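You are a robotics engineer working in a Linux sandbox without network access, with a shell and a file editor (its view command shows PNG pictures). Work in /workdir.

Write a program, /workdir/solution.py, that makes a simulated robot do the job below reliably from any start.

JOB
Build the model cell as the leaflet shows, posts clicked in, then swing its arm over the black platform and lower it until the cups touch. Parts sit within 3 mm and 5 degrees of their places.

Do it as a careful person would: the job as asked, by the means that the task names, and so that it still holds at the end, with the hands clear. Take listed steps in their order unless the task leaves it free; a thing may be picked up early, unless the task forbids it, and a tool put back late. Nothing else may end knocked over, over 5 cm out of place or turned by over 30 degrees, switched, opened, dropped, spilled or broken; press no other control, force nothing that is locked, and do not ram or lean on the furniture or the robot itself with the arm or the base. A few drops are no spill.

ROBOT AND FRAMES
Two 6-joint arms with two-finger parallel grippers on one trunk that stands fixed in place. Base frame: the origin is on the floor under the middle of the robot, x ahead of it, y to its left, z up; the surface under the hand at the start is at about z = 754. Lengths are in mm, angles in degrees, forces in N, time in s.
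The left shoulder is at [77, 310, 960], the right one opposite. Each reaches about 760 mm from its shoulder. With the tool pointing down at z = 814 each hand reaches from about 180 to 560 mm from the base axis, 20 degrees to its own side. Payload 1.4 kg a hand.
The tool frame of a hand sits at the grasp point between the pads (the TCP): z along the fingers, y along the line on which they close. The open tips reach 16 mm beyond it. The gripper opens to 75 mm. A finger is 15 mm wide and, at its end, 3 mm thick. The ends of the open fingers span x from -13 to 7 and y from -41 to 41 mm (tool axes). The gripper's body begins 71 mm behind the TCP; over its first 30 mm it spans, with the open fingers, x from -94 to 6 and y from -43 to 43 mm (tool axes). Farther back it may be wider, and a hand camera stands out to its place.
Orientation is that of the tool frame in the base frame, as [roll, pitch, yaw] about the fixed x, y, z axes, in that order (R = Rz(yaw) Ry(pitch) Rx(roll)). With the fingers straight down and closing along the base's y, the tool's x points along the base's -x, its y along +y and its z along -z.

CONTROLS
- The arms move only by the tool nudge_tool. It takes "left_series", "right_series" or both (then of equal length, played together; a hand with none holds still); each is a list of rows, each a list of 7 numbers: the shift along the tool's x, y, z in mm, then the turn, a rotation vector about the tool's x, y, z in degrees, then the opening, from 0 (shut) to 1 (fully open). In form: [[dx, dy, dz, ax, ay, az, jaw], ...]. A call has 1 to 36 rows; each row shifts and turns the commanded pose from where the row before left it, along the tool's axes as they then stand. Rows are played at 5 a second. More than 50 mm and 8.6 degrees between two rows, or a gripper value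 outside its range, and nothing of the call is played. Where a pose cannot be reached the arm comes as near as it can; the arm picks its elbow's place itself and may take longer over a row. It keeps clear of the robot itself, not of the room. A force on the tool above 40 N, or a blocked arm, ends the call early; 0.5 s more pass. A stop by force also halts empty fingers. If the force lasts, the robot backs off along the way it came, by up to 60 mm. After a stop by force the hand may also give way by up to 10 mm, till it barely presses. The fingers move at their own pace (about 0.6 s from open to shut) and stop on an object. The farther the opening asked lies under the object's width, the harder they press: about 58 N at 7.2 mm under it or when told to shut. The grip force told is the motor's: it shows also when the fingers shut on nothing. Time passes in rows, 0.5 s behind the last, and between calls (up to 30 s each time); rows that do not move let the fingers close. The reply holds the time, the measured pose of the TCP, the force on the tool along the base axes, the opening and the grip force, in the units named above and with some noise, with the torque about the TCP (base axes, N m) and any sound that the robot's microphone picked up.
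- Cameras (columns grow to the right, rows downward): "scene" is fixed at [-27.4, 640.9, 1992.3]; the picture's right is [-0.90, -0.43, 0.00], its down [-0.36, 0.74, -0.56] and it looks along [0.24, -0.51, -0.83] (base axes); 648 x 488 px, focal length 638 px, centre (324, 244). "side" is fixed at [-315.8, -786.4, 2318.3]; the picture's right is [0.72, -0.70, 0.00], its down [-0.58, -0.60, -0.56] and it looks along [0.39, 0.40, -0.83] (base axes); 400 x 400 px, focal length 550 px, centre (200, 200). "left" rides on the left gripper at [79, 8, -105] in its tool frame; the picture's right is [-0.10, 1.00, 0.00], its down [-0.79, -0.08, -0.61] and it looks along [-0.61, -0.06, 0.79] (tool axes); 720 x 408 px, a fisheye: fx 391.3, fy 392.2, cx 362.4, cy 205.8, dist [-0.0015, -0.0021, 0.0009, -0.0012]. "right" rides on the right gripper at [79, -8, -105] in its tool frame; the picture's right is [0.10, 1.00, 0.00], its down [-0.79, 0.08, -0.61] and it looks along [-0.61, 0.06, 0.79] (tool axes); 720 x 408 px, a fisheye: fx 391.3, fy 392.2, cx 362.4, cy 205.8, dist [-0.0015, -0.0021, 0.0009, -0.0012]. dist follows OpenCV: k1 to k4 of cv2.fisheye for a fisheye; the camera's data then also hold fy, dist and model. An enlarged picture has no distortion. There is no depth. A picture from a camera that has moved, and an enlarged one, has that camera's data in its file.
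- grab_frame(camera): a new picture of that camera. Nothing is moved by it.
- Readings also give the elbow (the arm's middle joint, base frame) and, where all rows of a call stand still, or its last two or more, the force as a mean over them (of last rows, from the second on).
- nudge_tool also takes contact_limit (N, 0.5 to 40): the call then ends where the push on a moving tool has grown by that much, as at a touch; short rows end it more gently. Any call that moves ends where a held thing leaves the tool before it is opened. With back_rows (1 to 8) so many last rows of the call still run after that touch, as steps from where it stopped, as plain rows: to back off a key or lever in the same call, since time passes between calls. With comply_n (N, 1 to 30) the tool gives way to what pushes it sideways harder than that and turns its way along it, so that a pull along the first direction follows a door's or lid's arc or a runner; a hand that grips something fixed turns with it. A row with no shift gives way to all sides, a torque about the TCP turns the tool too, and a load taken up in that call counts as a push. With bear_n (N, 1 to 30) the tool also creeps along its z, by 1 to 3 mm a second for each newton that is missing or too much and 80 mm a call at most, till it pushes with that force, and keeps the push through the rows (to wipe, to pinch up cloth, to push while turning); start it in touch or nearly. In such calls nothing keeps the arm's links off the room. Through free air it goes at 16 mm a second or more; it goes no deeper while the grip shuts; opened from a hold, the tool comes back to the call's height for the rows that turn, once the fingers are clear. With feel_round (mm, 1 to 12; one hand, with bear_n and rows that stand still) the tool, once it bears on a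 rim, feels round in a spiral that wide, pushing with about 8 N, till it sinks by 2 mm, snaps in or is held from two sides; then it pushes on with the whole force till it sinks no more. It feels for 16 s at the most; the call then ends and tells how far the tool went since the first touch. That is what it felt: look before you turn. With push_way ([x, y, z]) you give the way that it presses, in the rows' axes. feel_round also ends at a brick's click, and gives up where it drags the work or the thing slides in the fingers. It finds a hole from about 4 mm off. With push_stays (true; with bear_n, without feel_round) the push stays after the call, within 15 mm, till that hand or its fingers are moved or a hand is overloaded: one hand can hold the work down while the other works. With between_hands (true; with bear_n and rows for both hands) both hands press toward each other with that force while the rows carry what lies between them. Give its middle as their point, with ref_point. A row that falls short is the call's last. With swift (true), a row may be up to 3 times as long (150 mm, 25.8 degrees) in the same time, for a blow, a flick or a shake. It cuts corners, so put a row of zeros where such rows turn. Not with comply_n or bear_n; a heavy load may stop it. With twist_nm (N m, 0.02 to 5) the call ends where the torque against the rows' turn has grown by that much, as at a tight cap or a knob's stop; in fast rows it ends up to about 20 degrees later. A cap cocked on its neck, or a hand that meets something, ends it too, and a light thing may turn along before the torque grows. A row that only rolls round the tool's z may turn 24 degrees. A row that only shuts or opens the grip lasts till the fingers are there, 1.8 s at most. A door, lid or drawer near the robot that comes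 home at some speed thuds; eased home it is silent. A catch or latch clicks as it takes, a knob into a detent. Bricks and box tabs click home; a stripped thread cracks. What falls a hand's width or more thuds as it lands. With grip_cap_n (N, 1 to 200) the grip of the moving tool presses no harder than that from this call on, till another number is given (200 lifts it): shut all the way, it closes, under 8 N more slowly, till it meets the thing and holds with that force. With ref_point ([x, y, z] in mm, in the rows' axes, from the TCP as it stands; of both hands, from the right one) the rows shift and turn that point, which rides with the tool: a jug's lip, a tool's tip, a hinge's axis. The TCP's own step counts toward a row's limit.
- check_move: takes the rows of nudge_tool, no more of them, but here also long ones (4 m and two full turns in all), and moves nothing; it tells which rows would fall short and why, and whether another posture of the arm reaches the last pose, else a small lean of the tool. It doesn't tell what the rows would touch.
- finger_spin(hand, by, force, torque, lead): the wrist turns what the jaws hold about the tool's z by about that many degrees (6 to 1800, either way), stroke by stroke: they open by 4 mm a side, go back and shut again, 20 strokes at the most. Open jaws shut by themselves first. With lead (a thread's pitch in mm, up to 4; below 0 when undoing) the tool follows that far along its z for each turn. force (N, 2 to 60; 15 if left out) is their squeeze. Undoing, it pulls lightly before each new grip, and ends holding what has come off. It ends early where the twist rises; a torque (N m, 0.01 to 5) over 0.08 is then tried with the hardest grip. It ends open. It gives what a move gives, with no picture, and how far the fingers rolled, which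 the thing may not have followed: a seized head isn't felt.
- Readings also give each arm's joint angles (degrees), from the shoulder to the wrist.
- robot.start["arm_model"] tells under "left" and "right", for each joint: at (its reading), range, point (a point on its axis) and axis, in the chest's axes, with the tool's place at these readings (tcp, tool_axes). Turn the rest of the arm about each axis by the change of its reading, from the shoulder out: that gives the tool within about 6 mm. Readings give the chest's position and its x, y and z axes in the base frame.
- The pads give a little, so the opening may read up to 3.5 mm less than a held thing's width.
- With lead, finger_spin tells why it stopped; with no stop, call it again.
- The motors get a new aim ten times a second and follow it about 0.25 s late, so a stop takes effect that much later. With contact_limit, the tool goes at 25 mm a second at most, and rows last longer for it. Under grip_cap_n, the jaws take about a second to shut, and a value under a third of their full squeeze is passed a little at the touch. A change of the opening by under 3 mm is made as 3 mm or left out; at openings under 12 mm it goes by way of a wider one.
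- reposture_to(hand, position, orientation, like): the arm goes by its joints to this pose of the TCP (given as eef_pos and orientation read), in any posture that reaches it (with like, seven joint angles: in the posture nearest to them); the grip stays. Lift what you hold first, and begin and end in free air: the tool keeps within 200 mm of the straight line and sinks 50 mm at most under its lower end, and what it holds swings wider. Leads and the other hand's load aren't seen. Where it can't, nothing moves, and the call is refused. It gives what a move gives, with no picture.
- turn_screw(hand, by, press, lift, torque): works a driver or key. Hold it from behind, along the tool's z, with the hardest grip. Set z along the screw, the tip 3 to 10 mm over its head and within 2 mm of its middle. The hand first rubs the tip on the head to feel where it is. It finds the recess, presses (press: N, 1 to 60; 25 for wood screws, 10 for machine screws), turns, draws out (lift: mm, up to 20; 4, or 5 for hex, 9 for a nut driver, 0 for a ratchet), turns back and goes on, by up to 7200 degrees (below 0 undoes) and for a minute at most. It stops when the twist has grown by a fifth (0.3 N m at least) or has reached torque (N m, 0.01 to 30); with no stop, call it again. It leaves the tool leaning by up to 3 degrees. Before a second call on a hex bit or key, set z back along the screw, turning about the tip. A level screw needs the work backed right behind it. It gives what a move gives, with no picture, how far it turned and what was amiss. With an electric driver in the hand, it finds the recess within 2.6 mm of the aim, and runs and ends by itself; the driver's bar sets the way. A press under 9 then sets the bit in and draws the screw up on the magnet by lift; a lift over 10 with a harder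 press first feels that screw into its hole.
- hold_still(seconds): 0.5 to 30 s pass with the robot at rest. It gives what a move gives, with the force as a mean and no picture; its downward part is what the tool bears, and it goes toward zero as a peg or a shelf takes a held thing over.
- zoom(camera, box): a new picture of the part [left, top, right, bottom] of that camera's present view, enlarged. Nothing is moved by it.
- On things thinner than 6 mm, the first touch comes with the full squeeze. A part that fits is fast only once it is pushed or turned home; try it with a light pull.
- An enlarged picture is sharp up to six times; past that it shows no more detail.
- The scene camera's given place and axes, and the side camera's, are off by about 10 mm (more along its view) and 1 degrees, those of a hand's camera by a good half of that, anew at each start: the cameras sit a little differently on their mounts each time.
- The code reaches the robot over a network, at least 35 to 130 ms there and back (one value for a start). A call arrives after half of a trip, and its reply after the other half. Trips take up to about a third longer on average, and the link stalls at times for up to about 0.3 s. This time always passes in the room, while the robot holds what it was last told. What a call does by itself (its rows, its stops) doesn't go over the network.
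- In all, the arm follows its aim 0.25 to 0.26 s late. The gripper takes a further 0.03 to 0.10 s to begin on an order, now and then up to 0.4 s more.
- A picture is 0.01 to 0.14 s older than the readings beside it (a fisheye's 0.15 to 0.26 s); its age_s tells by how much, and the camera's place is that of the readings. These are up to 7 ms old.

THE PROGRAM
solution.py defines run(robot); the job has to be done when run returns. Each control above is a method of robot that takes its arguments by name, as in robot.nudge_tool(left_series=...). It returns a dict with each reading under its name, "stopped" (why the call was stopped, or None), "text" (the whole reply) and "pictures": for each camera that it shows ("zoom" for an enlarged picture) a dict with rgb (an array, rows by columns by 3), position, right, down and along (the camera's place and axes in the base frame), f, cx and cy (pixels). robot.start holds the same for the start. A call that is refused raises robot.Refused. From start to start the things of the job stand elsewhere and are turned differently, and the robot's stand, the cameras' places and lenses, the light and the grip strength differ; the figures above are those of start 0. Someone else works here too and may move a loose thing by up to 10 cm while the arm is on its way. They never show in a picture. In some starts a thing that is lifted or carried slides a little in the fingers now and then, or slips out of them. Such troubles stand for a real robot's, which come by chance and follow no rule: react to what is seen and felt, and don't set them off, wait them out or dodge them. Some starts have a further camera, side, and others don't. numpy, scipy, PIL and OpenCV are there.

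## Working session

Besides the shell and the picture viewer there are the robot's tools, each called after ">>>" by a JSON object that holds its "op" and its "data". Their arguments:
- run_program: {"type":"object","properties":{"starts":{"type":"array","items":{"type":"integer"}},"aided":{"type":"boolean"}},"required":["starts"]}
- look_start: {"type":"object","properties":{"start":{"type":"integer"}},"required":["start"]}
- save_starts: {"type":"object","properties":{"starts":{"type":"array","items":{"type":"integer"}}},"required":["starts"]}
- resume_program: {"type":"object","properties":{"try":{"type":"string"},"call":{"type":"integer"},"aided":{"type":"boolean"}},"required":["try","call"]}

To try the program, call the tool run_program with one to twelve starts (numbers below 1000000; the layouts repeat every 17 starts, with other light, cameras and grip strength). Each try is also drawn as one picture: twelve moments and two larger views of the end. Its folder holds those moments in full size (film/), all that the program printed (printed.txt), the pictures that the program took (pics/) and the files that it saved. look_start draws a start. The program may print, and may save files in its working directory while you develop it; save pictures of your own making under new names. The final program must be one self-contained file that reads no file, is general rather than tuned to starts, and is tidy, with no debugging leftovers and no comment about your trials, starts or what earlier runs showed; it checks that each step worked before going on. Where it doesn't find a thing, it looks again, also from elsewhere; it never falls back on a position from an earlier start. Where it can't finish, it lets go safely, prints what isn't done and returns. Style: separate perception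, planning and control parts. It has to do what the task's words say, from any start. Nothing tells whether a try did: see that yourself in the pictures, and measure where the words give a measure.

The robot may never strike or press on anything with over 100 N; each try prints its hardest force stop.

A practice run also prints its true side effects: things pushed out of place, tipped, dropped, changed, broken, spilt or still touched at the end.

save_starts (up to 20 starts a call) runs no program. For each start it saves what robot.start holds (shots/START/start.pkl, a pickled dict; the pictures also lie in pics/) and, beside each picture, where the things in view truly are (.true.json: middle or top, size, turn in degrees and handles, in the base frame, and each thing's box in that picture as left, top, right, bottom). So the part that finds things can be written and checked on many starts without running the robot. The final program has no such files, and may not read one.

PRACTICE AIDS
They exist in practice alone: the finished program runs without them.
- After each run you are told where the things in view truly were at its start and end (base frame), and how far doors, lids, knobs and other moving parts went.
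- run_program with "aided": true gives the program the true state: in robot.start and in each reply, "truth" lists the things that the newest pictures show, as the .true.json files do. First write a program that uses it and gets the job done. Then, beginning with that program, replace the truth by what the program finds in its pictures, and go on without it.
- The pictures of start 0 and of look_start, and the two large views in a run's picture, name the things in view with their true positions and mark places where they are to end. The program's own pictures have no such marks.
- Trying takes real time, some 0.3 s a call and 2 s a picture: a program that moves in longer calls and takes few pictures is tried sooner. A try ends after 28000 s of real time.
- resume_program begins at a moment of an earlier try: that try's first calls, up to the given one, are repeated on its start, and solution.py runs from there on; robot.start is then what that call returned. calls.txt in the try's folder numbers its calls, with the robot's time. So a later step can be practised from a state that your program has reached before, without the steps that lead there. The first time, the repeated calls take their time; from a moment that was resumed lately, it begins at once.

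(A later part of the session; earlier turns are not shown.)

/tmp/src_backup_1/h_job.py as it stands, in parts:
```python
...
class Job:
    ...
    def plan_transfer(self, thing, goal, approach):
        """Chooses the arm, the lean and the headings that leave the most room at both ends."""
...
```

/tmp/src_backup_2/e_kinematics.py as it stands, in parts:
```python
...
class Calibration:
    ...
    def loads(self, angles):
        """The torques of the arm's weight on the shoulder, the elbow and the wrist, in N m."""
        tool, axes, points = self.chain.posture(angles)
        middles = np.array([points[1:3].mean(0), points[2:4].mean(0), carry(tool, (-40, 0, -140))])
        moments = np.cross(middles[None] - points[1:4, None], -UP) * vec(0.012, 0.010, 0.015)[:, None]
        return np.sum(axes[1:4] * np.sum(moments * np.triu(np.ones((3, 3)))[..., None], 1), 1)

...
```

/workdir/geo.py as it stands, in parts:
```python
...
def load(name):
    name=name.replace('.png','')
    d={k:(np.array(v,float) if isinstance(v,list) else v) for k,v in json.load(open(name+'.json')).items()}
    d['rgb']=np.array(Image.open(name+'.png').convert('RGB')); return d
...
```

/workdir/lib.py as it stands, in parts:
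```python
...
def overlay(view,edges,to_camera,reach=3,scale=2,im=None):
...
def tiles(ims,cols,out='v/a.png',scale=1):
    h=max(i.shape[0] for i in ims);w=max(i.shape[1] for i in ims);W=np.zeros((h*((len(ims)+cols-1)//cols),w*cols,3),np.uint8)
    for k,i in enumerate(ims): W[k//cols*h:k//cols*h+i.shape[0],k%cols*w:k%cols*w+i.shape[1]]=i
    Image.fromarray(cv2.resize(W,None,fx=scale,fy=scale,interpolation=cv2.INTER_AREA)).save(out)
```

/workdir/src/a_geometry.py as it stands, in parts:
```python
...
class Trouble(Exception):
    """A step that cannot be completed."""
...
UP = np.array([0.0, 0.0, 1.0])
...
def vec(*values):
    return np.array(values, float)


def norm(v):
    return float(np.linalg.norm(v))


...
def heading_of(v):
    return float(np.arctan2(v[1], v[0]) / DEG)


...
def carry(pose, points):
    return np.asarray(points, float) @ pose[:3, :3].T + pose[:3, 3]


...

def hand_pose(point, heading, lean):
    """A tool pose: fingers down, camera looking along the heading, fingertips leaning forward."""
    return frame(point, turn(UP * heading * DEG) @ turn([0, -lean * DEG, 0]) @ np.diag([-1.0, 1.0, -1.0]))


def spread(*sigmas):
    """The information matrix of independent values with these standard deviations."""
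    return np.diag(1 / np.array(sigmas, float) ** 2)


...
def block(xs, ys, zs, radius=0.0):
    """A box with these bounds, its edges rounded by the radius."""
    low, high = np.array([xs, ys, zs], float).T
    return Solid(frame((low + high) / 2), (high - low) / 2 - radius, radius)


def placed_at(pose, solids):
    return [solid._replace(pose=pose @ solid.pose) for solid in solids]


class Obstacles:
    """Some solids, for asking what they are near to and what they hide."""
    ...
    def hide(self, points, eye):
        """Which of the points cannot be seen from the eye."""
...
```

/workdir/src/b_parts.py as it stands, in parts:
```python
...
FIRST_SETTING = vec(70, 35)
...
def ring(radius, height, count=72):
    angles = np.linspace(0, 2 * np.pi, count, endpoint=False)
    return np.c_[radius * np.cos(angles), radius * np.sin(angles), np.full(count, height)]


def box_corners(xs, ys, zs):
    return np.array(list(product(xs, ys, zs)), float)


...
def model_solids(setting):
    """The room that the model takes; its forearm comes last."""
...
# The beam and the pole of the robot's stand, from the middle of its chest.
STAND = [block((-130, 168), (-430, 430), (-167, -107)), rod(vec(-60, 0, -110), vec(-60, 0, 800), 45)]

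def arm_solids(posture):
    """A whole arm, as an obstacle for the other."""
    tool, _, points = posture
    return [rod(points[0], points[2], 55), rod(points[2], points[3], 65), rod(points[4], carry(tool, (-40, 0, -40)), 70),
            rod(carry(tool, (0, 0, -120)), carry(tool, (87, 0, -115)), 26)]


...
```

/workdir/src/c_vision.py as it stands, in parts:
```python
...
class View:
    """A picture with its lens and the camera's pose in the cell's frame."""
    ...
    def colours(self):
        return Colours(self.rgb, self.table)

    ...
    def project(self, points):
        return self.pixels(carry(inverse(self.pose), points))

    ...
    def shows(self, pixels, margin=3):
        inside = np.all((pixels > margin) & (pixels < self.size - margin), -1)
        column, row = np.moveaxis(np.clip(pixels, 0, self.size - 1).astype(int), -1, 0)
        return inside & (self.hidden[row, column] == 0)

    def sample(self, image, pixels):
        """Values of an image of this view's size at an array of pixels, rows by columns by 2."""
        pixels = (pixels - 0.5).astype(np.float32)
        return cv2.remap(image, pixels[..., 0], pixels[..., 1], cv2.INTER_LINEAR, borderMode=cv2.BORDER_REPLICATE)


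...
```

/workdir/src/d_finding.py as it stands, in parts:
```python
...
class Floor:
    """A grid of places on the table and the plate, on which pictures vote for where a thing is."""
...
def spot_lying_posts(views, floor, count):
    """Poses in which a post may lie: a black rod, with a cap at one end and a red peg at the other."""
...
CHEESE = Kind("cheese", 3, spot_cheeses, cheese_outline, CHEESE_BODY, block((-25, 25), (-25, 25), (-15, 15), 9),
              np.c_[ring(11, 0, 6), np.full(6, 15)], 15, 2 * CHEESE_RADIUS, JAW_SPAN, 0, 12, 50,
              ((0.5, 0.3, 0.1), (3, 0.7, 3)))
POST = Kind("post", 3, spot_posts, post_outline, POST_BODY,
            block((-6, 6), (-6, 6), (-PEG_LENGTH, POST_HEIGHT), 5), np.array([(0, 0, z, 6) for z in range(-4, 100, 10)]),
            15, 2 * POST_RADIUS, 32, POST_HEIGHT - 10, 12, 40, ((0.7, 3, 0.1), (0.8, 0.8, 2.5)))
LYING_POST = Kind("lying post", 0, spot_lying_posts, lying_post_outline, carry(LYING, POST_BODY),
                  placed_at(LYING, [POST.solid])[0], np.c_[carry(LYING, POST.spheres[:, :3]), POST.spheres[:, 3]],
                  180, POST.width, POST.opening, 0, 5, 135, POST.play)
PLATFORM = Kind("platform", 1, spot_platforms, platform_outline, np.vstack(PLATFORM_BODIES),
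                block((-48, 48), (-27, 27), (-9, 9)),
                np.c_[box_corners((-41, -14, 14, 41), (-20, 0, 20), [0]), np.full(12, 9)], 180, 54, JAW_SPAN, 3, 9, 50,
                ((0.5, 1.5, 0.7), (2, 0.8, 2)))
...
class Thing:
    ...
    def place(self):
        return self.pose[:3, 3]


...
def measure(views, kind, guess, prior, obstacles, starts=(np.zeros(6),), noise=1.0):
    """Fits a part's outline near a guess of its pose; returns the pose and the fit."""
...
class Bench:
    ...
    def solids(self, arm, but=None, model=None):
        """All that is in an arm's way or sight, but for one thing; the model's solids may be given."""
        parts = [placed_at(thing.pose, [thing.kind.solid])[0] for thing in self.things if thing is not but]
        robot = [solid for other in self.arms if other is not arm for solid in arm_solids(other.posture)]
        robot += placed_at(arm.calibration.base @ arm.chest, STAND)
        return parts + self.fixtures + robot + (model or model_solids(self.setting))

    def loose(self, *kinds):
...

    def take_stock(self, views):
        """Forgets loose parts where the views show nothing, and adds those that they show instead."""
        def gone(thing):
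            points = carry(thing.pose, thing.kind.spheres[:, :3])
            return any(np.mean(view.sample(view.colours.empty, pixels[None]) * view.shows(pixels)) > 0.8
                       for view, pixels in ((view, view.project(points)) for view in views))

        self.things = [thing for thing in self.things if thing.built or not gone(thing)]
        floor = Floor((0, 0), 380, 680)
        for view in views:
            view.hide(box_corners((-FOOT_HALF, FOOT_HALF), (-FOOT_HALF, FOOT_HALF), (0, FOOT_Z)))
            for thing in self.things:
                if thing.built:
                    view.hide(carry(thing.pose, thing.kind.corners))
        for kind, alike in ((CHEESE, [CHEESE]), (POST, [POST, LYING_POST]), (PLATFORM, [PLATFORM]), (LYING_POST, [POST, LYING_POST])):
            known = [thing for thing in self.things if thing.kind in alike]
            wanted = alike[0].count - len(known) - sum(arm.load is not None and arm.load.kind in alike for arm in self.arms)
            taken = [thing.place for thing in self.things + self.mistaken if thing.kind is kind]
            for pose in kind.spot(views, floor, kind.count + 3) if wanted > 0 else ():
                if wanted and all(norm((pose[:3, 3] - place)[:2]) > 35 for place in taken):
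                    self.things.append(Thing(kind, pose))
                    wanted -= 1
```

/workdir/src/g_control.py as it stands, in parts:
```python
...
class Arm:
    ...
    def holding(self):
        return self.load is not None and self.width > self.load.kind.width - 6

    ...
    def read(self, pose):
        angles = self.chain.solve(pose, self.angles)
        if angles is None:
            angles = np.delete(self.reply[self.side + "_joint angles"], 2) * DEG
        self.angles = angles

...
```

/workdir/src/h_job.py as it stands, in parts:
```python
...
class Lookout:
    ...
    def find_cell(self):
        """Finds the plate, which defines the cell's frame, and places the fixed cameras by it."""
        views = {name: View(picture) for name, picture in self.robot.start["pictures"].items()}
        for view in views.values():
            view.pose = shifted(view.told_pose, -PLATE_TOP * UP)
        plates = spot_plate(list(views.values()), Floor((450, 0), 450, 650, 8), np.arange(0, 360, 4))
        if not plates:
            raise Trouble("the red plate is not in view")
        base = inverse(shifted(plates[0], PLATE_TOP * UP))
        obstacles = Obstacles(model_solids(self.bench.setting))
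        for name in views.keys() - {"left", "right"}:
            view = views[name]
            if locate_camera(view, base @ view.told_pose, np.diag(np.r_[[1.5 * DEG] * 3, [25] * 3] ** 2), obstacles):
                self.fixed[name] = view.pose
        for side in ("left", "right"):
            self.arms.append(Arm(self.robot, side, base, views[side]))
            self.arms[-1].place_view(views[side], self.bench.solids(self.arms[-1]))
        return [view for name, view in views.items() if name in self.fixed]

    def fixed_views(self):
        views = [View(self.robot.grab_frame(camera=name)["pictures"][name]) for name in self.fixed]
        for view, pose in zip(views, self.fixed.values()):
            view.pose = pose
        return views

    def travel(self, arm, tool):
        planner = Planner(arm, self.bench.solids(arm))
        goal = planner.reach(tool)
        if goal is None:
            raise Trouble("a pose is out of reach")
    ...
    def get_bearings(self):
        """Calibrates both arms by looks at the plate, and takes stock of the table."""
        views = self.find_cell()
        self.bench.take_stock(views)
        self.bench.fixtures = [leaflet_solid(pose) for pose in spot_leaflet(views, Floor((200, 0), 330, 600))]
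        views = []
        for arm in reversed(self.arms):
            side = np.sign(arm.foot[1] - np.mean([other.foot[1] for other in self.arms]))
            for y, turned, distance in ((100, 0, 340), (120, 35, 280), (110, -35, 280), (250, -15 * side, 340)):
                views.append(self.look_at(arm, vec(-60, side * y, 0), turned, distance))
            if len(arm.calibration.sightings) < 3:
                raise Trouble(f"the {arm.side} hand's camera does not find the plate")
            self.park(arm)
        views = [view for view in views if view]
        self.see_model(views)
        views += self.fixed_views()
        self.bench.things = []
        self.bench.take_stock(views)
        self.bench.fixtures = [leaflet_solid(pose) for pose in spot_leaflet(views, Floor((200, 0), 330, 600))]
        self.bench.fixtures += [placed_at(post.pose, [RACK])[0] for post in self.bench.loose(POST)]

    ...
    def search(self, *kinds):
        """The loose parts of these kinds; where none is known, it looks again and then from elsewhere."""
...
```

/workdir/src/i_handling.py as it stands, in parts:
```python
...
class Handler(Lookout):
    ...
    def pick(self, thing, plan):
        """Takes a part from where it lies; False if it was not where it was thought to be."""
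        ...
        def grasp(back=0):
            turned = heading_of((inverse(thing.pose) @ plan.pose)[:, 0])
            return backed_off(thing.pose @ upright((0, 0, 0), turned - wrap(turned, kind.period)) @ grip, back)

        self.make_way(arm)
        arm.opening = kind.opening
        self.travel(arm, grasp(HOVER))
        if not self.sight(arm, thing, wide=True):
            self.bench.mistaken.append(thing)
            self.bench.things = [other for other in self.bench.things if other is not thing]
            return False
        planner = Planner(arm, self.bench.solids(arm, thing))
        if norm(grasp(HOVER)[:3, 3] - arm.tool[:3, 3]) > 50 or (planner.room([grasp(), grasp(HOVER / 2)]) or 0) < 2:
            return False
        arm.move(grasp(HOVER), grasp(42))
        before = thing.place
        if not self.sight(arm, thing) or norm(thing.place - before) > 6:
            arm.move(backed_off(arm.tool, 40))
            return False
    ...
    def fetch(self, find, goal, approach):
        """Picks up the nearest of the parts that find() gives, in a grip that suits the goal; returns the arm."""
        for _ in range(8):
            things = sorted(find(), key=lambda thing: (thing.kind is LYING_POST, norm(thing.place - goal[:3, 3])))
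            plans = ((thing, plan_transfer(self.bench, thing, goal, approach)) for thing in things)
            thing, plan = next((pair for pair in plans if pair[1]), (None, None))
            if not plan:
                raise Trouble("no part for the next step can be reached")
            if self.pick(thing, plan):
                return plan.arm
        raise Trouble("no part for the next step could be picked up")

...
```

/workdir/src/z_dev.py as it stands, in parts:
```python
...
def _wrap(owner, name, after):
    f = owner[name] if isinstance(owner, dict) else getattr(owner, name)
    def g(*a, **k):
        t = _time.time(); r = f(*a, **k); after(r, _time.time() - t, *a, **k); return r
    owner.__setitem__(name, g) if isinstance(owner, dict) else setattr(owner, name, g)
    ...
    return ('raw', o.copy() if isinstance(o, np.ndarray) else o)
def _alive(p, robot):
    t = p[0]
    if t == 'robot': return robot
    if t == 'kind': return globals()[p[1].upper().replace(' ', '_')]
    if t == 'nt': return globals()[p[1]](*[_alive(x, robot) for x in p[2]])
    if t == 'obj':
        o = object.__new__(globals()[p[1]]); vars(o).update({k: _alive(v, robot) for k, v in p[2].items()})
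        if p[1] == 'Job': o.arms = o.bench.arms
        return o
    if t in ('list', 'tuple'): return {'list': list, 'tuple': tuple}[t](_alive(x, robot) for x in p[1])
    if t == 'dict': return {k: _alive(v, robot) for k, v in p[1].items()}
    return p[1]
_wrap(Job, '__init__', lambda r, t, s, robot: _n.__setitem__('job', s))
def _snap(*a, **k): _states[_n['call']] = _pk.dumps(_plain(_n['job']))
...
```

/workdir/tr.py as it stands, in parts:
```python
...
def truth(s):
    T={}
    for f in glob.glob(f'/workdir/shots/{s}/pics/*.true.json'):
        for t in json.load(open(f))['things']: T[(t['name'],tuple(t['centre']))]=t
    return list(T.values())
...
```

```bash
cd /workdir && cut -c1-230 runs/023_start2/out.txt | sed -n '25,110p'
```

```text
  32.2 c13   plate sh 1.00 n 351 rot [-0.11 -0.13 -0.09] tcp [ 1.5 -0.1 -0.1]
  32.2 c13   route 2 clear 70..50 q [ 42.  34.  78.  62.  86. -36.] t0.0
  34.5 c14    play l 13  p[-70.6 168.8 140.6] h-80 l5 err [0.1 0.4 1. ] r0.4 F [-1.  1. -1.] w 75.1
  35.3 c15   plate sh 0.90 n 235 rot [ 0.32 -0.   -0.13] tcp [-1.  -0.8  0.8]
  35.4 c15   route 2 clear 49..89 q [ 25.   6. 105.  62.  87. -17.] t0.0
  37.0 c16    play l 7  p[-125.4  311.3  190.7] h-44 l5 err [ 0.3 -1.6  0.3] r0.2 F [ 1. -1. -0.] w 75.1
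  37.9 c17   plate sh 0.92 n 188 rot [ 0.05  0.04 -0.05] tcp [-0.4 -0.8 -0.4]
  37.9 c17   route 2 clear 89..83 q [-44.  -1. 108.  60.  88.  -8.] t0.0
  40.7 c18    play l 14  p[-187.8  615.4  209.3] h35 l11 err [-0.2  0.8 -0.1] r0.3 F [0. 0. 1.] w 75.1
  40.8 c18   model [68.97 34.72] guesses 1 [70. 35.] t0.2
  44.9 c20  stock [('ch', 128.0, 272.0), ('ch', -116.0, 340.0), ('ch', -216.0, 384.0), ('po', 44.0, 344.0), ('po', 44.0, 296.0), ('po', 44.0, 248.0), ('pl', -144.0, -336.0)] t3.1
  61.4 c20  plan post [ 44. 248.   0.] (272, 'left', 10, -105) t5.3
  61.5 c20   route 2 clear 83..70 q [ 22.  45.  48.  83.  79. -81.] t0.0
  78.4 c21    play l 23  p[ 47.4 260.9 191.6] h-105 l10 err [0.2 0.9 0.8] r0.3 F [-4.  2. -1.] w 32.2
  79.5 c22   plate sh 0.93 n 180 rot [ 0.21  0.23 -0.01] tcp [-0.4  1.  -0.8]
  79.6 c22   resting post [ 44.8 246.7   0. ] h0 tilt [-0.  0.] d [-0.  -0.   0.   0.8 -1.3  0. ] *0.98/117 0.98/117 TRUE [ 45. 247.   0.] -90.0
  79.6 c22  stock [('ch', 128.0, 272.0), ('ch', -116.0, 340.0), ('ch', -216.0, 384.0), ('po', 44.0, 344.0), ('po', 44.0, 296.0), ('po', 45.0, 247.0), ('pl', -144.0, -336.0)] t0.0
  81.5 c23    play l 4  p[ 48.1 258.1 151.2] h-105 l10 err [ 1.   2.6 -1.9] r0.3 F [2. 0. 1.] w 32.2
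  82.3 c24   plate sh 0.89 n 132 rot [0.21 0.11 0.06] tcp [ 0.6  1.2 -0.2]
  82.4 c24   resting post [ 45.  246.7   0.3] h-0 tilt [-0.  0.] d [-0.  -0.  -0.   0.2 -0.1  0.3] *1.00/118 TRUE [ 45. 247.   0.] -90.0
  83.9 c25    play l 6  p[ 47.  253.9 112.3] h-105 l10 err [0.6 2.  0.9] r0.3 F [-1. -1. -1.] w 32.2
  85.0 c26    play l 3  p[ 46.4 251.1 112.3] h-105 l10 err [0.6 1.2 1.7] r0.3 F [-1.  1.  0.] w 32.2
  86.9 c27    play l 0 {'grip_cap_n': 200} p[ 45.7 251.3 111.1] h-105 l10 err [-0.1  1.4  0.6] r0.2 F [-1.  1.  0.] w 11.1
  89.7 c28    play l 5  p[ 45.4 252.3 146.1] h-105 l10 err [-0.3  0.9 -5. ] r0.5 F [-0. -0. -1.] w 11.1
  90.6 c29   plate sh 0.92 n 164 rot [ 0.07  0.07 -0.02] tcp [ 0.1  0.2 -0.2]
  90.8 c29   held post [ 43.8 248.1  35.5] h-105 tilt [ 0.6 -0.4] d [ 0.1  0.  -0.  -0.1  0.1  0.2] *0.93/111 0.98/118 TRUE [ 44. 247.  35.] -90.0
  91.2 c29   route 3 clear 26..36 q [ 38.  40.  65.  70.  79. -65.] t0.3
  95.7 c30    play l 7  p[-25.6 162.1 153.7] h-105 l10 err [-1.6  0.3 -2.7] r0.4 F [ 1. -1.  1.] w 11.1
  97.4 c31    play l 0  p[-25.5 162.3 153.7] h-105 l10 err [-1.4  0.5 -2.7] r0.4 F [ 0.  0. -1.] w 30.0
  98.0 c31   route 3 clear 33..20 q [ 23.  44.  61.  68.  80. -65.] t0.2
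 100.2 c32    play l 7  p[ 43.8 250.5 138.8] h-90 l10 err [-1.2 -1.  -2.1] r0.3 F [-0. -1.  0.] w 30.0
 101.0 c33   plate sh 0.91 n 203 rot [ 0.01  0.13 -0.13] tcp [-0.5 -0.6  0.3]
 101.3 c33   held post False h-90 tilt [0.1 0.2] d [ 0.1  0.1 -0.  -0.2  0.1  0. ] 0.04/4 0.27/23 TRUE [ 45. 295.   0.] -90.0
 101.3 c33 TROUBLE Trouble the post is not in the hand
 106.0 c34    play l 40 {'contact_limit': 6} p[ 45.3 252.3  16.5] h-90 l10 err [0. 0. 0.] r0.0 F [-4.  1.  1.] w 30.0 stopped in row 28 (left hand): the force on the tool changed by as much as was asked; the commanded pose now lie
 106.7 c35    play l 0  p[ 45.3 251.9  16.4] h-90 l10 err [ 0.  -0.5 -0.1] r0.1 F [0. 0. 0.] w 32.9
 107.8 c36    play l 3  p[ 45.7 252.1  51.9] h-90 l10 err [ 0.4  0.2 -4.5] r0.4 F [-0.  1. -0.] w 32.9
 110.2 c36   route 4 clear 9..83 q [-44.  -1. 108.  60.  88.  -8.] t2.3
 116.4 c37    play l 27  p[-183.6  613.4  206.7] h34 l11 err [ 4.  -1.5 -2.1] r0.5 F [1. 1. 1.] w 32.9
 116.4 c37   route 2 clear 81..82 q [-44.  -1. 108.  59.  90.  -8.] t0.0
 117.3 c38    play r 2  p[-181.1 -364.3  209. ] h-35 l11 err [-1.   1.5  0.4] r0.3 F [ 0. -0.  0.] w 75.1
 118.3 c40  stock [('ch', 128.0, 272.0), ('ch', -116.0, 340.0), ('ch', -216.0, 384.0), ('po', 44.0, 344.0), ('po', 44.0, 296.0), ('pl', -144.0, -336.0), ('po', -376.0, 192.0)] t0.2
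 118.3 c40 RECOVERED
 119.4 c42  stock [('ch', 128.0, 272.0), ('ch', -116.0, 340.0), ('ch', -216.0, 384.0), ('pl', -144.0, -336.0), ('po', 48.0, 300.0), ('po', 48.0, 348.0), ('po', -376.0, 192.0)] t0.3
 119.4 c42   route 2 clear 83..44 q [-69.  -7. 125.  54.  91.   2.] t0.0
 121.2 c43    play l 7  p[-301.6  621.   154.5] h69 l5 err [ 4.1 -0.5 -2.1] r0.6 F [0. 0. 0.] w 32.9
 122.1 c44   plate None
 122.1 c44  stock [('ch', 128.0, 272.0), ('ch', -116.0, 340.0), ('ch', -216.0, 384.0), ('pl', -144.0, -336.0), ('po', 48.0, 300.0), ('po', 48.0, 348.0), ('po', -376.0, 192.0)] t0.0
 122.2 c44   route 2 clear 44..116 q [-70.  37.  69.  67.  91.   2.] t0.0
 124.0 c45    play l 8  p[-232.2  810.5  156.3] h70 l5 err [ 5.1  1.  -0.2] r0.4 F [-0.  0.  0.] w 32.9
 124.8 c46   plate None
 124.8 c46  stock [('ch', 128.0, 272.0), ('ch', -116.0, 340.0), ('ch', -216.0, 384.0), ('pl', -144.0, -336.0), ('po', 48.0, 300.0), ('po', 48.0, 348.0), ('po', -376.0, 192.0)] t0.0
 124.8 c46   route 2 clear 117..44 q [-25.  -6. 125.  54.  90.   2.] t0.0
 127.5 c47    play l 12  p[-185.9  514.3  153.5] h25 l5 err [ 1.1  1.4 -3. ] r0.3 F [ 1.  1. -0.] w 32.9
 128.3 c48   plate None
 128.4 c48  stock [('ch', 128.0, 272.0), ('ch', -116.0, 340.0), ('ch', -216.0, 384.0), ('pl', -144.0, -336.0), ('po', 48.0, 300.0), ('po', -376.0, 192.0), ('po', 32.0, 348.0)] t0.1
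 128.5 c48   route 2 clear 44..116 q [-25.  38.  69.  67.  90.   1.] t0.0
 130.2 c49    play l 8  p[ -4.7 597.4 155.8] h25 l5 err [ 1.1  0.  -0.6] r0.5 F [-2. -0. -1.] w 32.9
 131.0 c50   plate None
 131.0 c50  stock [('ch', 128.0, 272.0), ('ch', -116.0, 340.0), ('ch', -216.0, 384.0), ('pl', -144.0, -336.0), ('po', 48.0, 300.0), ('po', -376.0, 192.0), ('po', 32.0, 348.0)] t0.0
 131.0 c50   route 2 clear 118..44 q [ 20.  -6. 125.  54.  89.   1.] t0.0
 133.3 c51    play l 12  p[-178.7  352.1  155.2] h-20 l5 err [ 1.3 -0.1 -1.3] r0.3 F [1. 0. 0.] w 32.9
 134.2 c52   plate sh 0.92 n 284 rot [-0.03  0.12  0.07] tcp [ 0.7  0.4 -0.5]
 134.2 c52  stock [('ch', 128.0, 272.0), ('ch', -116.0, 340.0), ('ch', -216.0, 384.0), ('pl', -144.0, -336.0), ('po', 48.0, 300.0), ('po', -376.0, 192.0), ('po', 32.0, 348.0)] t0.0
 134.3 c52   route 2 clear 45..48 q [ 20.  16. 107.  35.  89.   1.] t0.0
 135.8 c53    play l 7  p[-29.  296.7 132.1] h-20 l20 err [-1.3 -0.6 -0.9] r0.4 F [ 0. -0.  1.] w 32.9
 136.8 c54   plate sh 0.91 n 241 rot [0.04 0.04 0.11] tcp [-0.4  0.9  0.3]
 136.8 c54  stock [('ch', 128.0, 272.0), ('ch', -116.0, 340.0), ('ch', -216.0, 384.0), ('pl', -144.0, -336.0), ('po', 48.0, 300.0), ('po', -376.0, 192.0), ('po', 32.0, 348.0)] t0.0
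 136.8 c54   route 2 clear 49..42 q [ 59.  -7. 126.  54.  88.   1.] t0.0
 138.9 c55    play l 10  p[-271.7  244.5  154.5] h-60 l5 err [ 1.   2.1 -2.1] r0.2 F [ 1. -1.  0.] w 32.9
 139.7 c56   plate sh 0.89 n 225 rot [ 0.07 -0.06  0.13] tcp [ 0.9  0.2 -0.6]
 139.8 c56  stock [('ch', 128.0, 272.0), ('ch', -116.0, 340.0), ('ch', -216.0, 384.0), ('pl', -144.0, -336.0), ('po', 48.0, 300.0), ('po', -376.0, 192.0), ('po', 32.0, 348.0)] t0.0
 139.8 c56   route 2 clear 40..67 q [60. 37. 69. 67. 88.  1.] t0.0
 141.7 c57    play l 8  p[-173.1   70.7  155. ] h-60 l5 err [-0.8  1.6 -1.5] r0.4 F [-1.  1. -1.] w 32.9
 142.5 c58   plate sh 0.99 n 206 rot [-0.07 -0.11  0.07] tcp [0.9 0.7 0.4]
 142.5 c58  stock [('ch', 128.0, 272.0), ('ch', -116.0, 340.0), ('ch', -216.0, 384.0), ('pl', -144.0, -336.0), ('po', 48.0, 300.0), ('po', -376.0, 192.0), ('po', 32.0, 348.0)] t0.0
 142.5 c58   route 2 clear 67..83 q [-44.  -1. 108.  60.  88.  -8.] t0.0
 146.2 c59    play l 20  p[-184.8  615.3  205.5] h35 l11 err [ 2.5  0.6 -2.1] r0.2 F [0. 0. 1.] w 32.9
 146.2 c59   route 2 clear 82..44 q [-69.  -7. 125.  53.  93.   2.] t0.0
 147.8 c60    play r 7  p[-297.8 -371.5  157.8] h-70 l5 err [0.3 0.9 1.2] r0.6 F [-0. -0.  0.] w 75.1
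 148.7 c61   plate sh 1.00 n 20 rot [ 0.39 -0.15  0.06] tcp [-0.1  2.1 -1.2]
 148.7 c61  stock [('ch', 128.0, 272.0), ('ch', -116.0, 340.0), ('ch', -216.0, 384.0), ('pl', -144.0, -336.0), ('po', 48.0, 300.0), ('po', -376.0, 192.0), ('po', 32.0, 348.0)] t0.0
 148.7 c61   route 2 clear 43..116 q [-69.  37.  68.  65.  93.   2.] t0.0
 151.0 c62    play r 8  p[-229.6 -557.2  158.8] h-70 l5 err [-0.8  2.   2.4] r0.3 F [-0.  3. -0.] w 75.1
 151.8 c63   plate None
 151.8 c63  stock [('ch', 128.0, 272.0), ('ch', -116.0, 340.0), ('ch', -216.0, 384.0), ('pl', -144.0, -336.0), ('po', 48.0, 300.0), ('po', -376.0, 192.0), ('po', 32.0, 348.0)] t0.0
```

View /workdir/runs/023_start2/film.png

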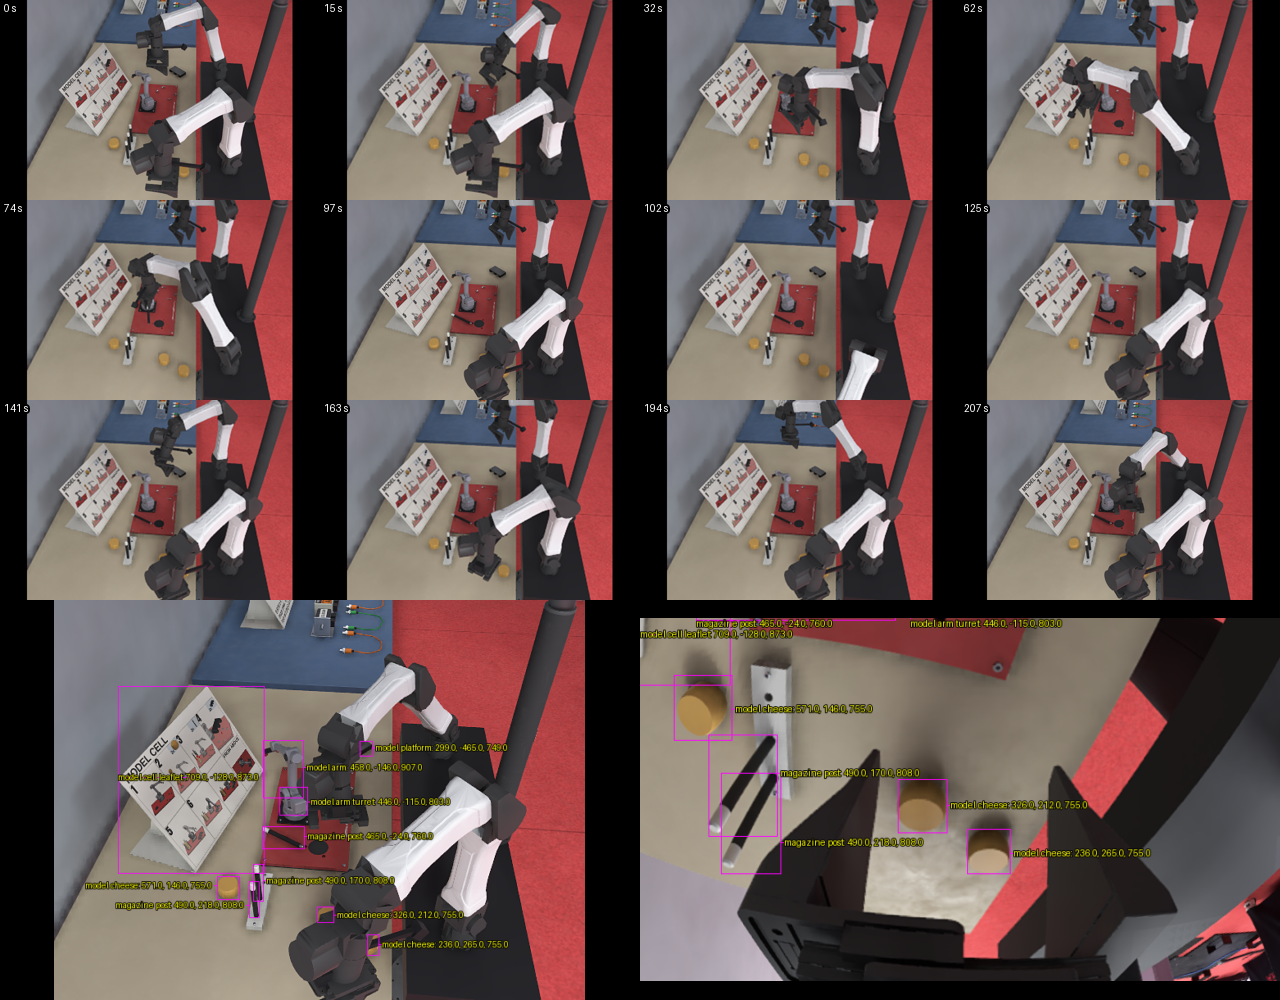

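```bash
cd /workdir && python3 - <<'E'
import re
def sub(f,a,b,n=1):
    s=open(f).read(); assert s.count(a)>=1,(f,a); open(f,'w').write(s.replace(a,b) if n==0 else s.replace(a,b,n))
sub('src/g_control.py','return self.load is not None and self.width > self.load.kind.width - 6','return self.load is not None and self.opening == 0 and self.width > self.load.kind.width - 6')
sub('src/d_finding.py','''        robot = [solid for other in self.arms if other is not arm for solid in arm_solids(other.posture)]
        robot += placed_at(arm.calibration.base @ arm.chest, STAND)
        return parts + self.fixtures + robot + (model or model_solids(self.setting))
''','''        return parts + self.fixtures + self.robot_solids(but=arm) + (model or model_solids(self.setting))

    def robot_solids(self, but=None):
        arms = [solid for arm in self.arms if arm is not but for solid in arm_solids(arm.posture)]
        return arms + placed_at(self.chest, STAND)

    @property
    def chest(self):
        return self.arms[-1].calibration.base @ self.arms[-1].chest
''')
sub('src/d_finding.py','''            points = carry(thing.pose, thing.kind.spheres[:, :3])
            return any(np.mean(view.sample(view.colours.empty, pixels[None]) * view.shows(pixels)) > 0.8
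                       for view, pixels in ((view, view.project(points)) for view in views))
''','''            points = carry(thing.pose, thing.kind.spheres[:, :3]) + np.vstack([ring(9, 0, 6), 0 * UP])[:, None]
            return any(np.mean(view.sample(view.colours.empty, pixels) * view.shows(pixels), 1).min() > 0.7
                       for view, pixels in ((view, view.project(points)) for view in views))
''')
sub('src/d_finding.py','''        floor = Floor((0, 0), 380, 680)
''','''        near = self.chest[0, 3] + BEAM_FRONT - 30
        floor = Floor((near + 320, self.chest[1, 3]), 320, 760)
''')
sub('src/b_parts.py','''STAND = [block((-130, 168), (-430, 430)''','''BEAM_FRONT = 168.0
STAND = [block((-130, BEAM_FRONT), (-430, 430)''')
sub('src/a_geometry.py','''def placed_at(''','''def hull_points(solid):
    """Points whose convex hull is the solid."""
    ball = np.vstack([ring(np.cos(angle), np.sin(angle), 8) for angle in (-1.2, -0.4, 0.4, 1.2)])
    return carry(solid.pose, (box_corners(*zip(-solid.half, solid.half))[:, None] + solid.radius * ball).reshape(-1, 3))


def placed_at(''')
# move ring and box_corners to geometry
s=open('src/b_parts.py').read()
m=re.search(r'def ring\(.*?\n\n\ndef box_corners.*?\n\n\n',s,re.S); blk=m.group(0)
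open('src/b_parts.py','w').write(s.replace('\n\n'+blk,'\n'))
sub('src/a_geometry.py','def hand_pose(',blk+'def hand_pose(')
sub('src/h_job.py','''        return [view for name, view in views.items() if name in self.fixed]

    def fixed_views(self):
        views = [View(self.robot.grab_frame(camera=name)["pictures"][name]) for name in self.fixed]
        for view, pose in zip(views, self.fixed.values()):
            view.pose = pose
        return views
''','''
    def fixed_views(self):
        """New pictures from the fixed cameras, without the parts that the robot covers."""
        views = [View(self.robot.grab_frame(camera=name)["pictures"][name]) for name in self.fixed]
        for view, pose in zip(views, self.fixed.values()):
            view.pose = pose
            for solid in self.bench.robot_solids():
                view.hide(hull_points(solid._replace(radius=0.8 * solid.radius)))
        return views
''')
sub('src/h_job.py','''        views = self.find_cell()
''','''        self.find_cell()
        views = self.fixed_views()
''')
sub('src/i_handling.py','''            self.bench.mistaken.append(thing)
            self.bench.things = [other for other in self.bench.things if other is not thing]
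''','''            self.bench.dismiss(thing)
''')
sub('src/i_handling.py','''            things = sorted(find(), key=lambda thing: (thing.kind is LYING_POST, norm(thing.place - goal[:3, 3])))
            plans = ((thing, plan_transfer(self.bench, thing, goal, approach)) for thing in things)
            thing, plan = next((pair for pair in plans if pair[1]), (None, None))
            if not plan:
                raise Trouble("no part for the next step can be reached")
            if self.pick(thing, plan):
                return plan.arm
''','''            things = sorted(find(), key=lambda thing: (thing.kind is LYING_POST, norm(thing.place - goal[:3, 3])))
            plans = ((thing, plan_transfer(self.bench, thing, goal, approach)) for thing in things)
            thing, plan = next((pair for pair in plans if pair[1]), (None, None))
            if not plan:
                self.bench.dismiss(*things)
            elif self.pick(thing, plan):
                return plan.arm
''')
sub('src/d_finding.py','''    def take_stock(''','''    def dismiss(self, *things):
        """Takes things off the record that proved to be false, and keeps them from being spotted again."""
        self.mistaken += things
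        self.things = [thing for thing in self.things if thing not in things]

    def take_stock(''')
E
sed -n 28,36p src/b_parts.py; cat replay.py; cat t10.py | head -40
```

```text
# One finger as its camera sees it, in the tool's axes with y counted from its pad: tip, outer and inner edge.
FINGER_TIP = [vec(5.3, 0, 15.4), vec(6.7, 1.2, 13.5)]
FINGER_OUTER = [vec(5.9, 3.2, 13.9), vec(6.2, 7.5, -12.1), vec(8.6, 22.7, -55.3)]
FINGER_INNER = [FINGER_TIP[0], vec(-5.5, 0.1, 15.7), vec(-18.9, 0.2, 1), vec(-46, 1.8, -30.4), vec(-62.1, 3.8, -43)]

CHEESE_BODY = np.vstack([
    ring(CHEESE_RADIUS - (CHEESE_RADIUS - CHEESE_FACE_RADIUS) * s * s, s * CHEESE_HEIGHT / 2)
    for s in np.linspace(-1, 1, 9)])
# A post that lies has its own axes: z up, x from the cap to the peg, the origin where it is gripped.
from lib import *
import os
def recs(run): return pickle.load(open(f'runs/{run}/rec.pkl','rb'))
def pics(run):
    calls=[int(l.split()[0]) for l in open(f'runs/{run}/calls.txt') if 'grab_frame' in l]
    fs=[f for f in sorted(glob.glob(f'runs/{run}/pics/*.png')) if not os.path.basename(f).startswith('000')]
    assert len(calls)==len(fs),(len(calls),len(fs))
    return dict(zip(calls,fs))
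def obst(d):
    o=Obstacles.__new__(Obstacles); vars(o).update(d); return o
def measures(run,kind=None):
    P=pics(run)
    for m in recs(run):
        if m['what']=='measure' and kind in (None,m['kind']):
            v=View(load(P[m['call']])); v.pose=m['pose']; v.hidden=np.unpackbits(m['hidden'])[:v.hidden.size].reshape(v.hidden.shape)
            yield m,v
from lib import *
from tr import truth
import time,sys
rods=model_arm_rods(70,35); keep={}
for s in map(int,sys.argv[1:]):
    d=pickle.load(open(f'shots/{s}/start.pkl','rb')); T=truth(s); t0=time.time()
    pv=np.array([t['pivot'] for t in T if t['name']=='model arm turret'][0])
    V={c:View(p) for c,p in d['pictures'].items()}
    for side in ('left','right'):
        ch=Chain(d['arm_model'][side],vec(0,0,960)); m0=inverse(ch.tool)@V[side].told_pose; m=find_mount(V[side],m0); hide_hand(V[side],m,75)
        V[side].pose=ch.tool@m
    for v in V.values(): v.pose=shifted(v.pose,-754*UP)
    P=spot_plate(list(V.values()),Floor((450,0),450,650,8),np.arange(0,360,6))[0]
    out='%d plate %s h%d t%.1f'%(s,(P[:2,3]-pv[:2]).round(),heading_of(P[:,0]),time.time()-t0); good=[]
    for c,v in V.items():
        v.pose=inverse(P)@v.pose; fixed=c in('scene','side')
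        Q=spot_plate([v],Floor((0,0),330,380),np.arange(-12,13,3))
        if not Q: out+=' %s none'%c; continue
        g=inverse(Q[0])@v.pose
        sg=(1.5*DEG,)*3+(25,)*3 if fixed else (5*DEG,)*3+(25,)*3
        f=fit_outline([v],lambda eye:plate_outline(eye,rods),lambda x,v:inverse(nudged(g,x)),spread(*sg),(8,5,3,3) if fixed else (30,20,12,6,3,3))
        v.pose=nudged(g,f.x); B=v.told_pose@inverse(v.pose)
        out+=' | %s %s sh %.2f n %d'%(c,(B[:3,3]-pv).round(),f.share,f.count)
        if f.share>.4 and f.count>60: good.append(v)
    print(out,'t%.1f'%(time.time()-t0)); keep[s]={c:v for c,v in V.items() if v in good}
    F=Floor((0,0),420,680)
    def rep(name,found):
        tr=np.array([np.array(t['centre'])-pv for t in T if t['name']==name])
        return [(int(np.linalg.norm(tr[:,:2]-p[:2,3],axis=1).min()) if len(tr) else p[:2,3].tolist()) for p in found]
    pl=spot_platforms(good,F,2); lf=spot_leaflet(good,F)
    print('    cheese',rep('model cheese',spot_cheeses(good,F,5)),'posts',rep('magazine post',spot_posts(good,F,4)),'plat',rep('model platform',pl),[round(wrap(heading_of(p[:,0])-t['yaw'],180)) for p in pl[:1] for t in T if t['name']=='model platform'],
      'leaf',[(carry(p,(96.5,0,0))[:2].round().tolist(),round(heading_of(p[:,0]))) for p in lf],[((np.array(t['centre'])-pv)[:2].tolist(),t['yaw']+90) for t in T if 'leaflet' in t['name']],'t%.1f'%(time.time()-t0))
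pickle.dump({s:{c:v.pose for c,v in k.items()} for s,k in keep.items()},open('poses.pkl','wb'))
```

```bash
cd /workdir && python3 - <<'E'
def sub(f,a,b,n=1):
    s=open(f).read(); assert s.count(a)>=1,(f,a); open(f,'w').write(s.replace(a,b) if n==0 else s.replace(a,b,n))
sub('src/d_finding.py','''        near = self.chest[0, 3] + BEAM_FRONT - 30
        floor = Floor((near + 320, self.chest[1, 3]), 320, 760)
''','''        floor = Floor(carry(self.chest, (BEAM_FRONT + 300, 0, 0)), 330, 760)
''')
sub('src/b_parts.py','vec(-62.1, 3.8, -43)]\n\nCHEESE_BODY','vec(-62.1, 3.8, -43)]\n\nCHEESE_BODY')
E
cat > /tmp/sub.py <<'E'
def sub(f,a,b,n=1):
    f='/workdir/src/'+f if '/' not in f else f
    s=open(f).read(); assert s.count(a)>=1,(f,a); open(f,'w').write(s.replace(a,b) if n==0 else s.replace(a,b,n))
E
cp /tmp/sub.py sub.py
cat > replay.py <<'E'
from lib import *
import os,re
def recs(run): return pickle.load(open(f'runs/{run}/rec.pkl','rb'))
def pics(run):
    calls=[int(l.split()[0]) for l in open(f'runs/{run}/calls.txt') if 'grab_frame' in l]
    fs=[f for f in sorted(glob.glob(f'runs/{run}/pics/*.png')) if not os.path.basename(f).startswith('000')]
    calls=calls[len(calls)-len(fs):]
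    return dict(zip(calls,fs))
def obst(d):
    o=Obstacles.__new__(Obstacles); vars(o).update(d); return o
def views_of_rec(m,P):
    vs=[]
    for c,pose,h in zip(m['calls'],m['poses'],m['hidden']):
        v=View(load(P[c])); v.pose=pose; v.hidden=np.unpackbits(h)[:v.hidden.size].reshape(v.hidden.shape); vs.append(v)
    return vs
def measures(run,what=('held','resting'),kind=None):
    P=pics(run)
    for m in recs(run):
        if m['what'] in what and kind in (None,m['kind']): yield m,views_of_rec(m,P)
src=open('/workdir/src/z_dev.py').read(); exec(src[src.index('def _alive'):src.index("_wrap(Job, '__init__'")])
class FakeRobot:
    def __init__(s,run): s.P=pics(run); s.queue=[]
    def grab_frame(s,camera): return {'pictures':{camera:load(s.P[s.queue.pop(0)])}}
def job_at(run,call): return _alive(pickle.loads(pickle.load(open(f'runs/{run}/states.pkl','rb'))[call]),FakeRobot(run))
def show(bench): return [(x.kind.name, *x.place.round().tolist(), round(heading_of(x.pose[:,0]))) for x in bench.things]
E
cat > t40.py <<'E'
from replay import *
job=job_at('023_start2',38); job.robot.queue=[39,40]
vs=job.fixed_views(); job.bench.take_stock(vs); print(show(job.bench))
print([(p[:3,3],heading_of(p[:,0])) for p in spot_lying_posts(vs,Floor((0,0),330,700),4)])
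tiles([overlay(v,[],np.eye(4),scale=1) for v in vs],2)
E
python3 t40.py
```

```text
[('cheese', 128.0, 272.0, 1.0, 0), ('cheese', -116.0, 340.0, 1.0, 0), ('cheese', -216.0, 384.0, 1.0, 0), ('post', 44.0, 344.0, 0.0, 0), ('post', 44.0, 296.0, 0.0, 0), ('platform', -144.0, -336.0, -5.0, 140), ('post', 363.0, 73.0, 0.0, 0)]
[(array([62.  , 76.  ,  5.85]), 150.0), (array([-34.  , 124.  ,   5.85]), -23.999999999999996), (array([ 58.  , 328.  ,  -8.15]), -90.00000000000001), (array([ 58.  , 220.  ,  -8.15]), 90.0)]
```

View /workdir/v/a.png

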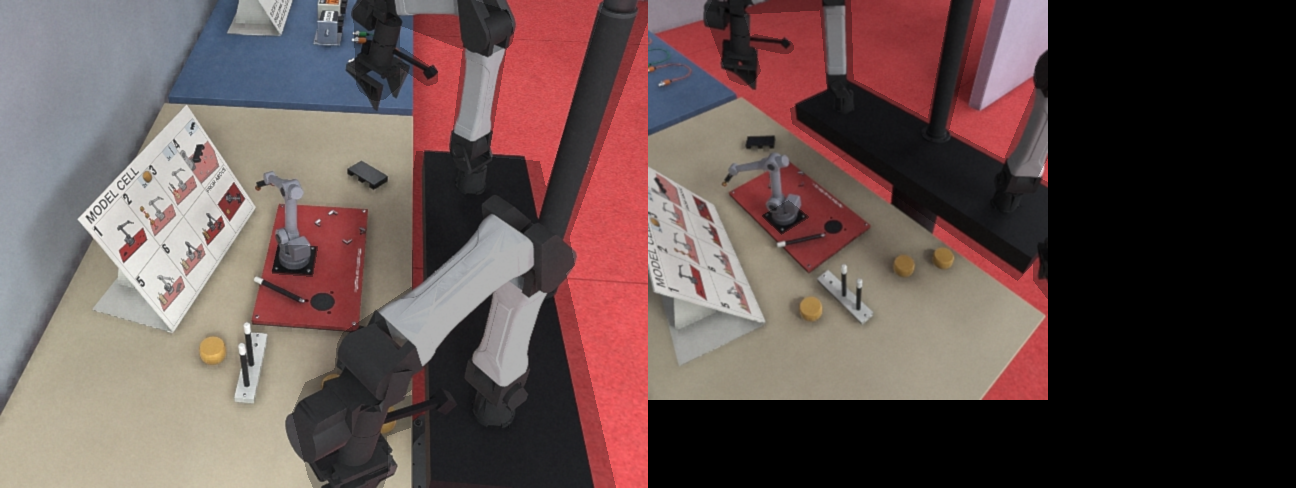

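```bash
cd /workdir && cat tr.py | head -12; cat > t41.py <<'E'
from replay import *
from tr import truth
import sys,time
def quality(views,kind,pose,ob):
    spin=0.1 if kind.period==180 else 1e-3
    fits=[measure([v],kind,pose,spread(1e-3,1e-3,spin,5,5,1),ob)[1] for v in views]
    return ' '.join('%.2f/%d'%(f.share,f.count) for f in fits)
ob=Obstacles(model_solids(FIRST_SETTING))
job=job_at('023_start2',38); job.robot.queue=[39,40]; vs=job.fixed_views()
for kind in (CHEESE,POST,LYING_POST,PLATFORM):
    for p in kind.spot(vs,Floor((20,0),330,700),5): print(kind.name,p[:2,3],quality(vs,kind,p,ob))
poses=pickle.load(open('poses.pkl','rb'))
for s in range(17):
    d=pickle.load(open(f'shots/{s}/start.pkl','rb')); T=truth(s)
    if s not in poses: continue
    pv=np.array([t['pivot'] for t in T if t['name']=='model arm turret'][0])
    vs=[]
    for c in ('scene','side'):
        if c in poses[s]: v=View(d['pictures'][c]); v.pose=poses[s][c]; vs.append(v)
    out=[]
    for kind in (CHEESE,POST,LYING_POST,PLATFORM):
        tr=np.array([np.array(t['centre'])-pv for t in T if kind.name in t['name']]+[(9e3,0,0)])
        c=[('T' if np.linalg.norm(tr[:,:2]-p[:2,3],axis=1).min()<15 else 'f')+quality(vs,kind,p,ob) for p in kind.spot(vs,Floor((20,0),330,700),kind.count+2)]
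        out.append(kind.name[:2]+' '+' | '.join(c))
    if s<6: print(s,*out,sep='\n   ')
E
python3 t41.py
```

```text
import json,glob,pickle,numpy as np
def truth(s):
    T={}
    for f in glob.glob(f'/workdir/shots/{s}/pics/*.true.json'):
        for t in json.load(open(f))['things']: T[(t['name'],tuple(t['centre']))]=t
    return list(T.values())
if __name__=='__main__':
  for s in range(17):
    T=truth(s); d=pickle.load(open(f'shots/{s}/start.pkl','rb'))
    pv=np.array([t['pivot'] for t in T if t['name']=='model arm turret'][0])
    g=lambda n:[(np.array(t['centre'])-pv)[:2].astype(int).tolist()+([int(t['yaw'])] if n!='model cheese' else []) for t in T if t['name']==n]
    print(s,pv[:2],'ch',g('model cheese'),'pl',g('model platform'),'lf',g('model cell leaflet'),'L',np.round(d['left_eef_pos']),'R',np.round(d['right_eef_pos']),d['chest position'])
cheese [126. 268.] 0.75/104 0.94/131
cheese [-118.  336.] 0.00/0 1.00/139
cheese [-214.  384.] 0.00/0 0.92/127
post [ 46. 300.] 0.97/115 0.97/116
post [ 46. 348.] 0.97/116 0.96/115
post [ 214. -280.] 0.00/0 0.53/64
post [350.  52.] 0.18/22 0.21/25
post [190. -24.] 0.29/35 0.31/37
lying post [62. 76.] 0.88/106 1.00/121
lying post [-34. 124.] 0.96/116 0.97/117
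lying post [ 58. 328.] 0.58/70 0.50/60
lying post [ 58. 220.] 0.49/60 0.59/71
lying post [ 318. -448.] 0.51/61 0.00/0
platform [-146. -336.] 0.96/235 0.93/212
platform [-2. 28.] 0.37/68 0.45/76
0
   ch T0.87/122 0.93/129 | T0.86/121 0.53/73 | T0.63/87 0.40/56
   po T0.97/115 0.88/105 | T0.98/118 0.93/111 | T0.98/118 0.29/34 | f0.24/29 0.39/47 | f0.00/0 0.39/46
   ly f0.12/15 0.78/95 | f0.30/36 0.83/101
   pl T0.88/205 1.00/244 | f0.50/74 0.47/75 | f0.32/76 0.35/85
1
   ch T0.94/131 1.00/137 | T0.93/131 0.67/83 | T0.91/127 0.00/0 | f0.04/6 1.00/137
   po T0.97/117 0.98/119 | T0.97/115 0.99/97 | T0.97/116 0.98/119 | f0.27/32 0.80/97 | f0.29/35 0.77/93
   ly f0.00/0 0.88/107 | f0.00/0 0.81/96
   pl T1.00/142 1.00/276 | f0.00/0 0.29/71
2
   ch T0.72/100 0.95/133 | T0.55/76 0.93/129 | T0.00/0 0.99/137
   po T0.97/116 0.97/116 | T0.97/116 0.96/115 | T0.95/113 0.97/116 | f0.30/36 0.00/0 | f0.00/0 0.53/63
   ly f0.46/55 0.23/27 | f0.53/63 0.00/0
   pl T0.95/233 0.85/191 | f0.37/68 0.44/75
3
   ch T0.87/122 0.88/122 | T0.70/98 0.93/128 | T0.00/0 0.92/127
   po T0.97/116 0.95/113 | T0.97/116 0.95/113 | T0.97/117 0.93/112 | f0.53/62 0.00/0 | f0.00/0 0.45/54
   ly f0.34/41 0.39/31 | f0.33/40 0.42/31
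   pl T0.98/237 1.00/240 | f0.62/91 0.49/80 | f0.48/108 0.00/0
4
   ch T0.98/136 0.95/131 | T0.96/132 0.86/118 | T0.91/128 0.57/78
   po T0.99/119 0.50/59 | T0.99/119 0.08/9 | T0.98/118 0.43/51 | f0.19/23 0.18/22 | f0.14/17 0.75/9
   ly f0.39/47 0.59/42 | f0.37/45 0.57/39
   pl T1.00/120 0.95/233 | f0.27/67 0.32/75 | f0.29/68 0.42/101
5
   ch T0.94/131 0.96/133 | T0.68/95 1.00/138 | T0.00/0 0.93/112
   po T0.92/109 0.95/113 | T0.71/84 0.94/112 | T0.61/73 0.95/113 | f0.92/109 0.97/115 | f0.36/43 0.97/115
   ly f0.17/21 0.94/115 | f0.43/52 0.84/102
   pl T0.91/236 0.80/188 | f0.44/94 0.97/62 | f0.39/94 0.40/99
```

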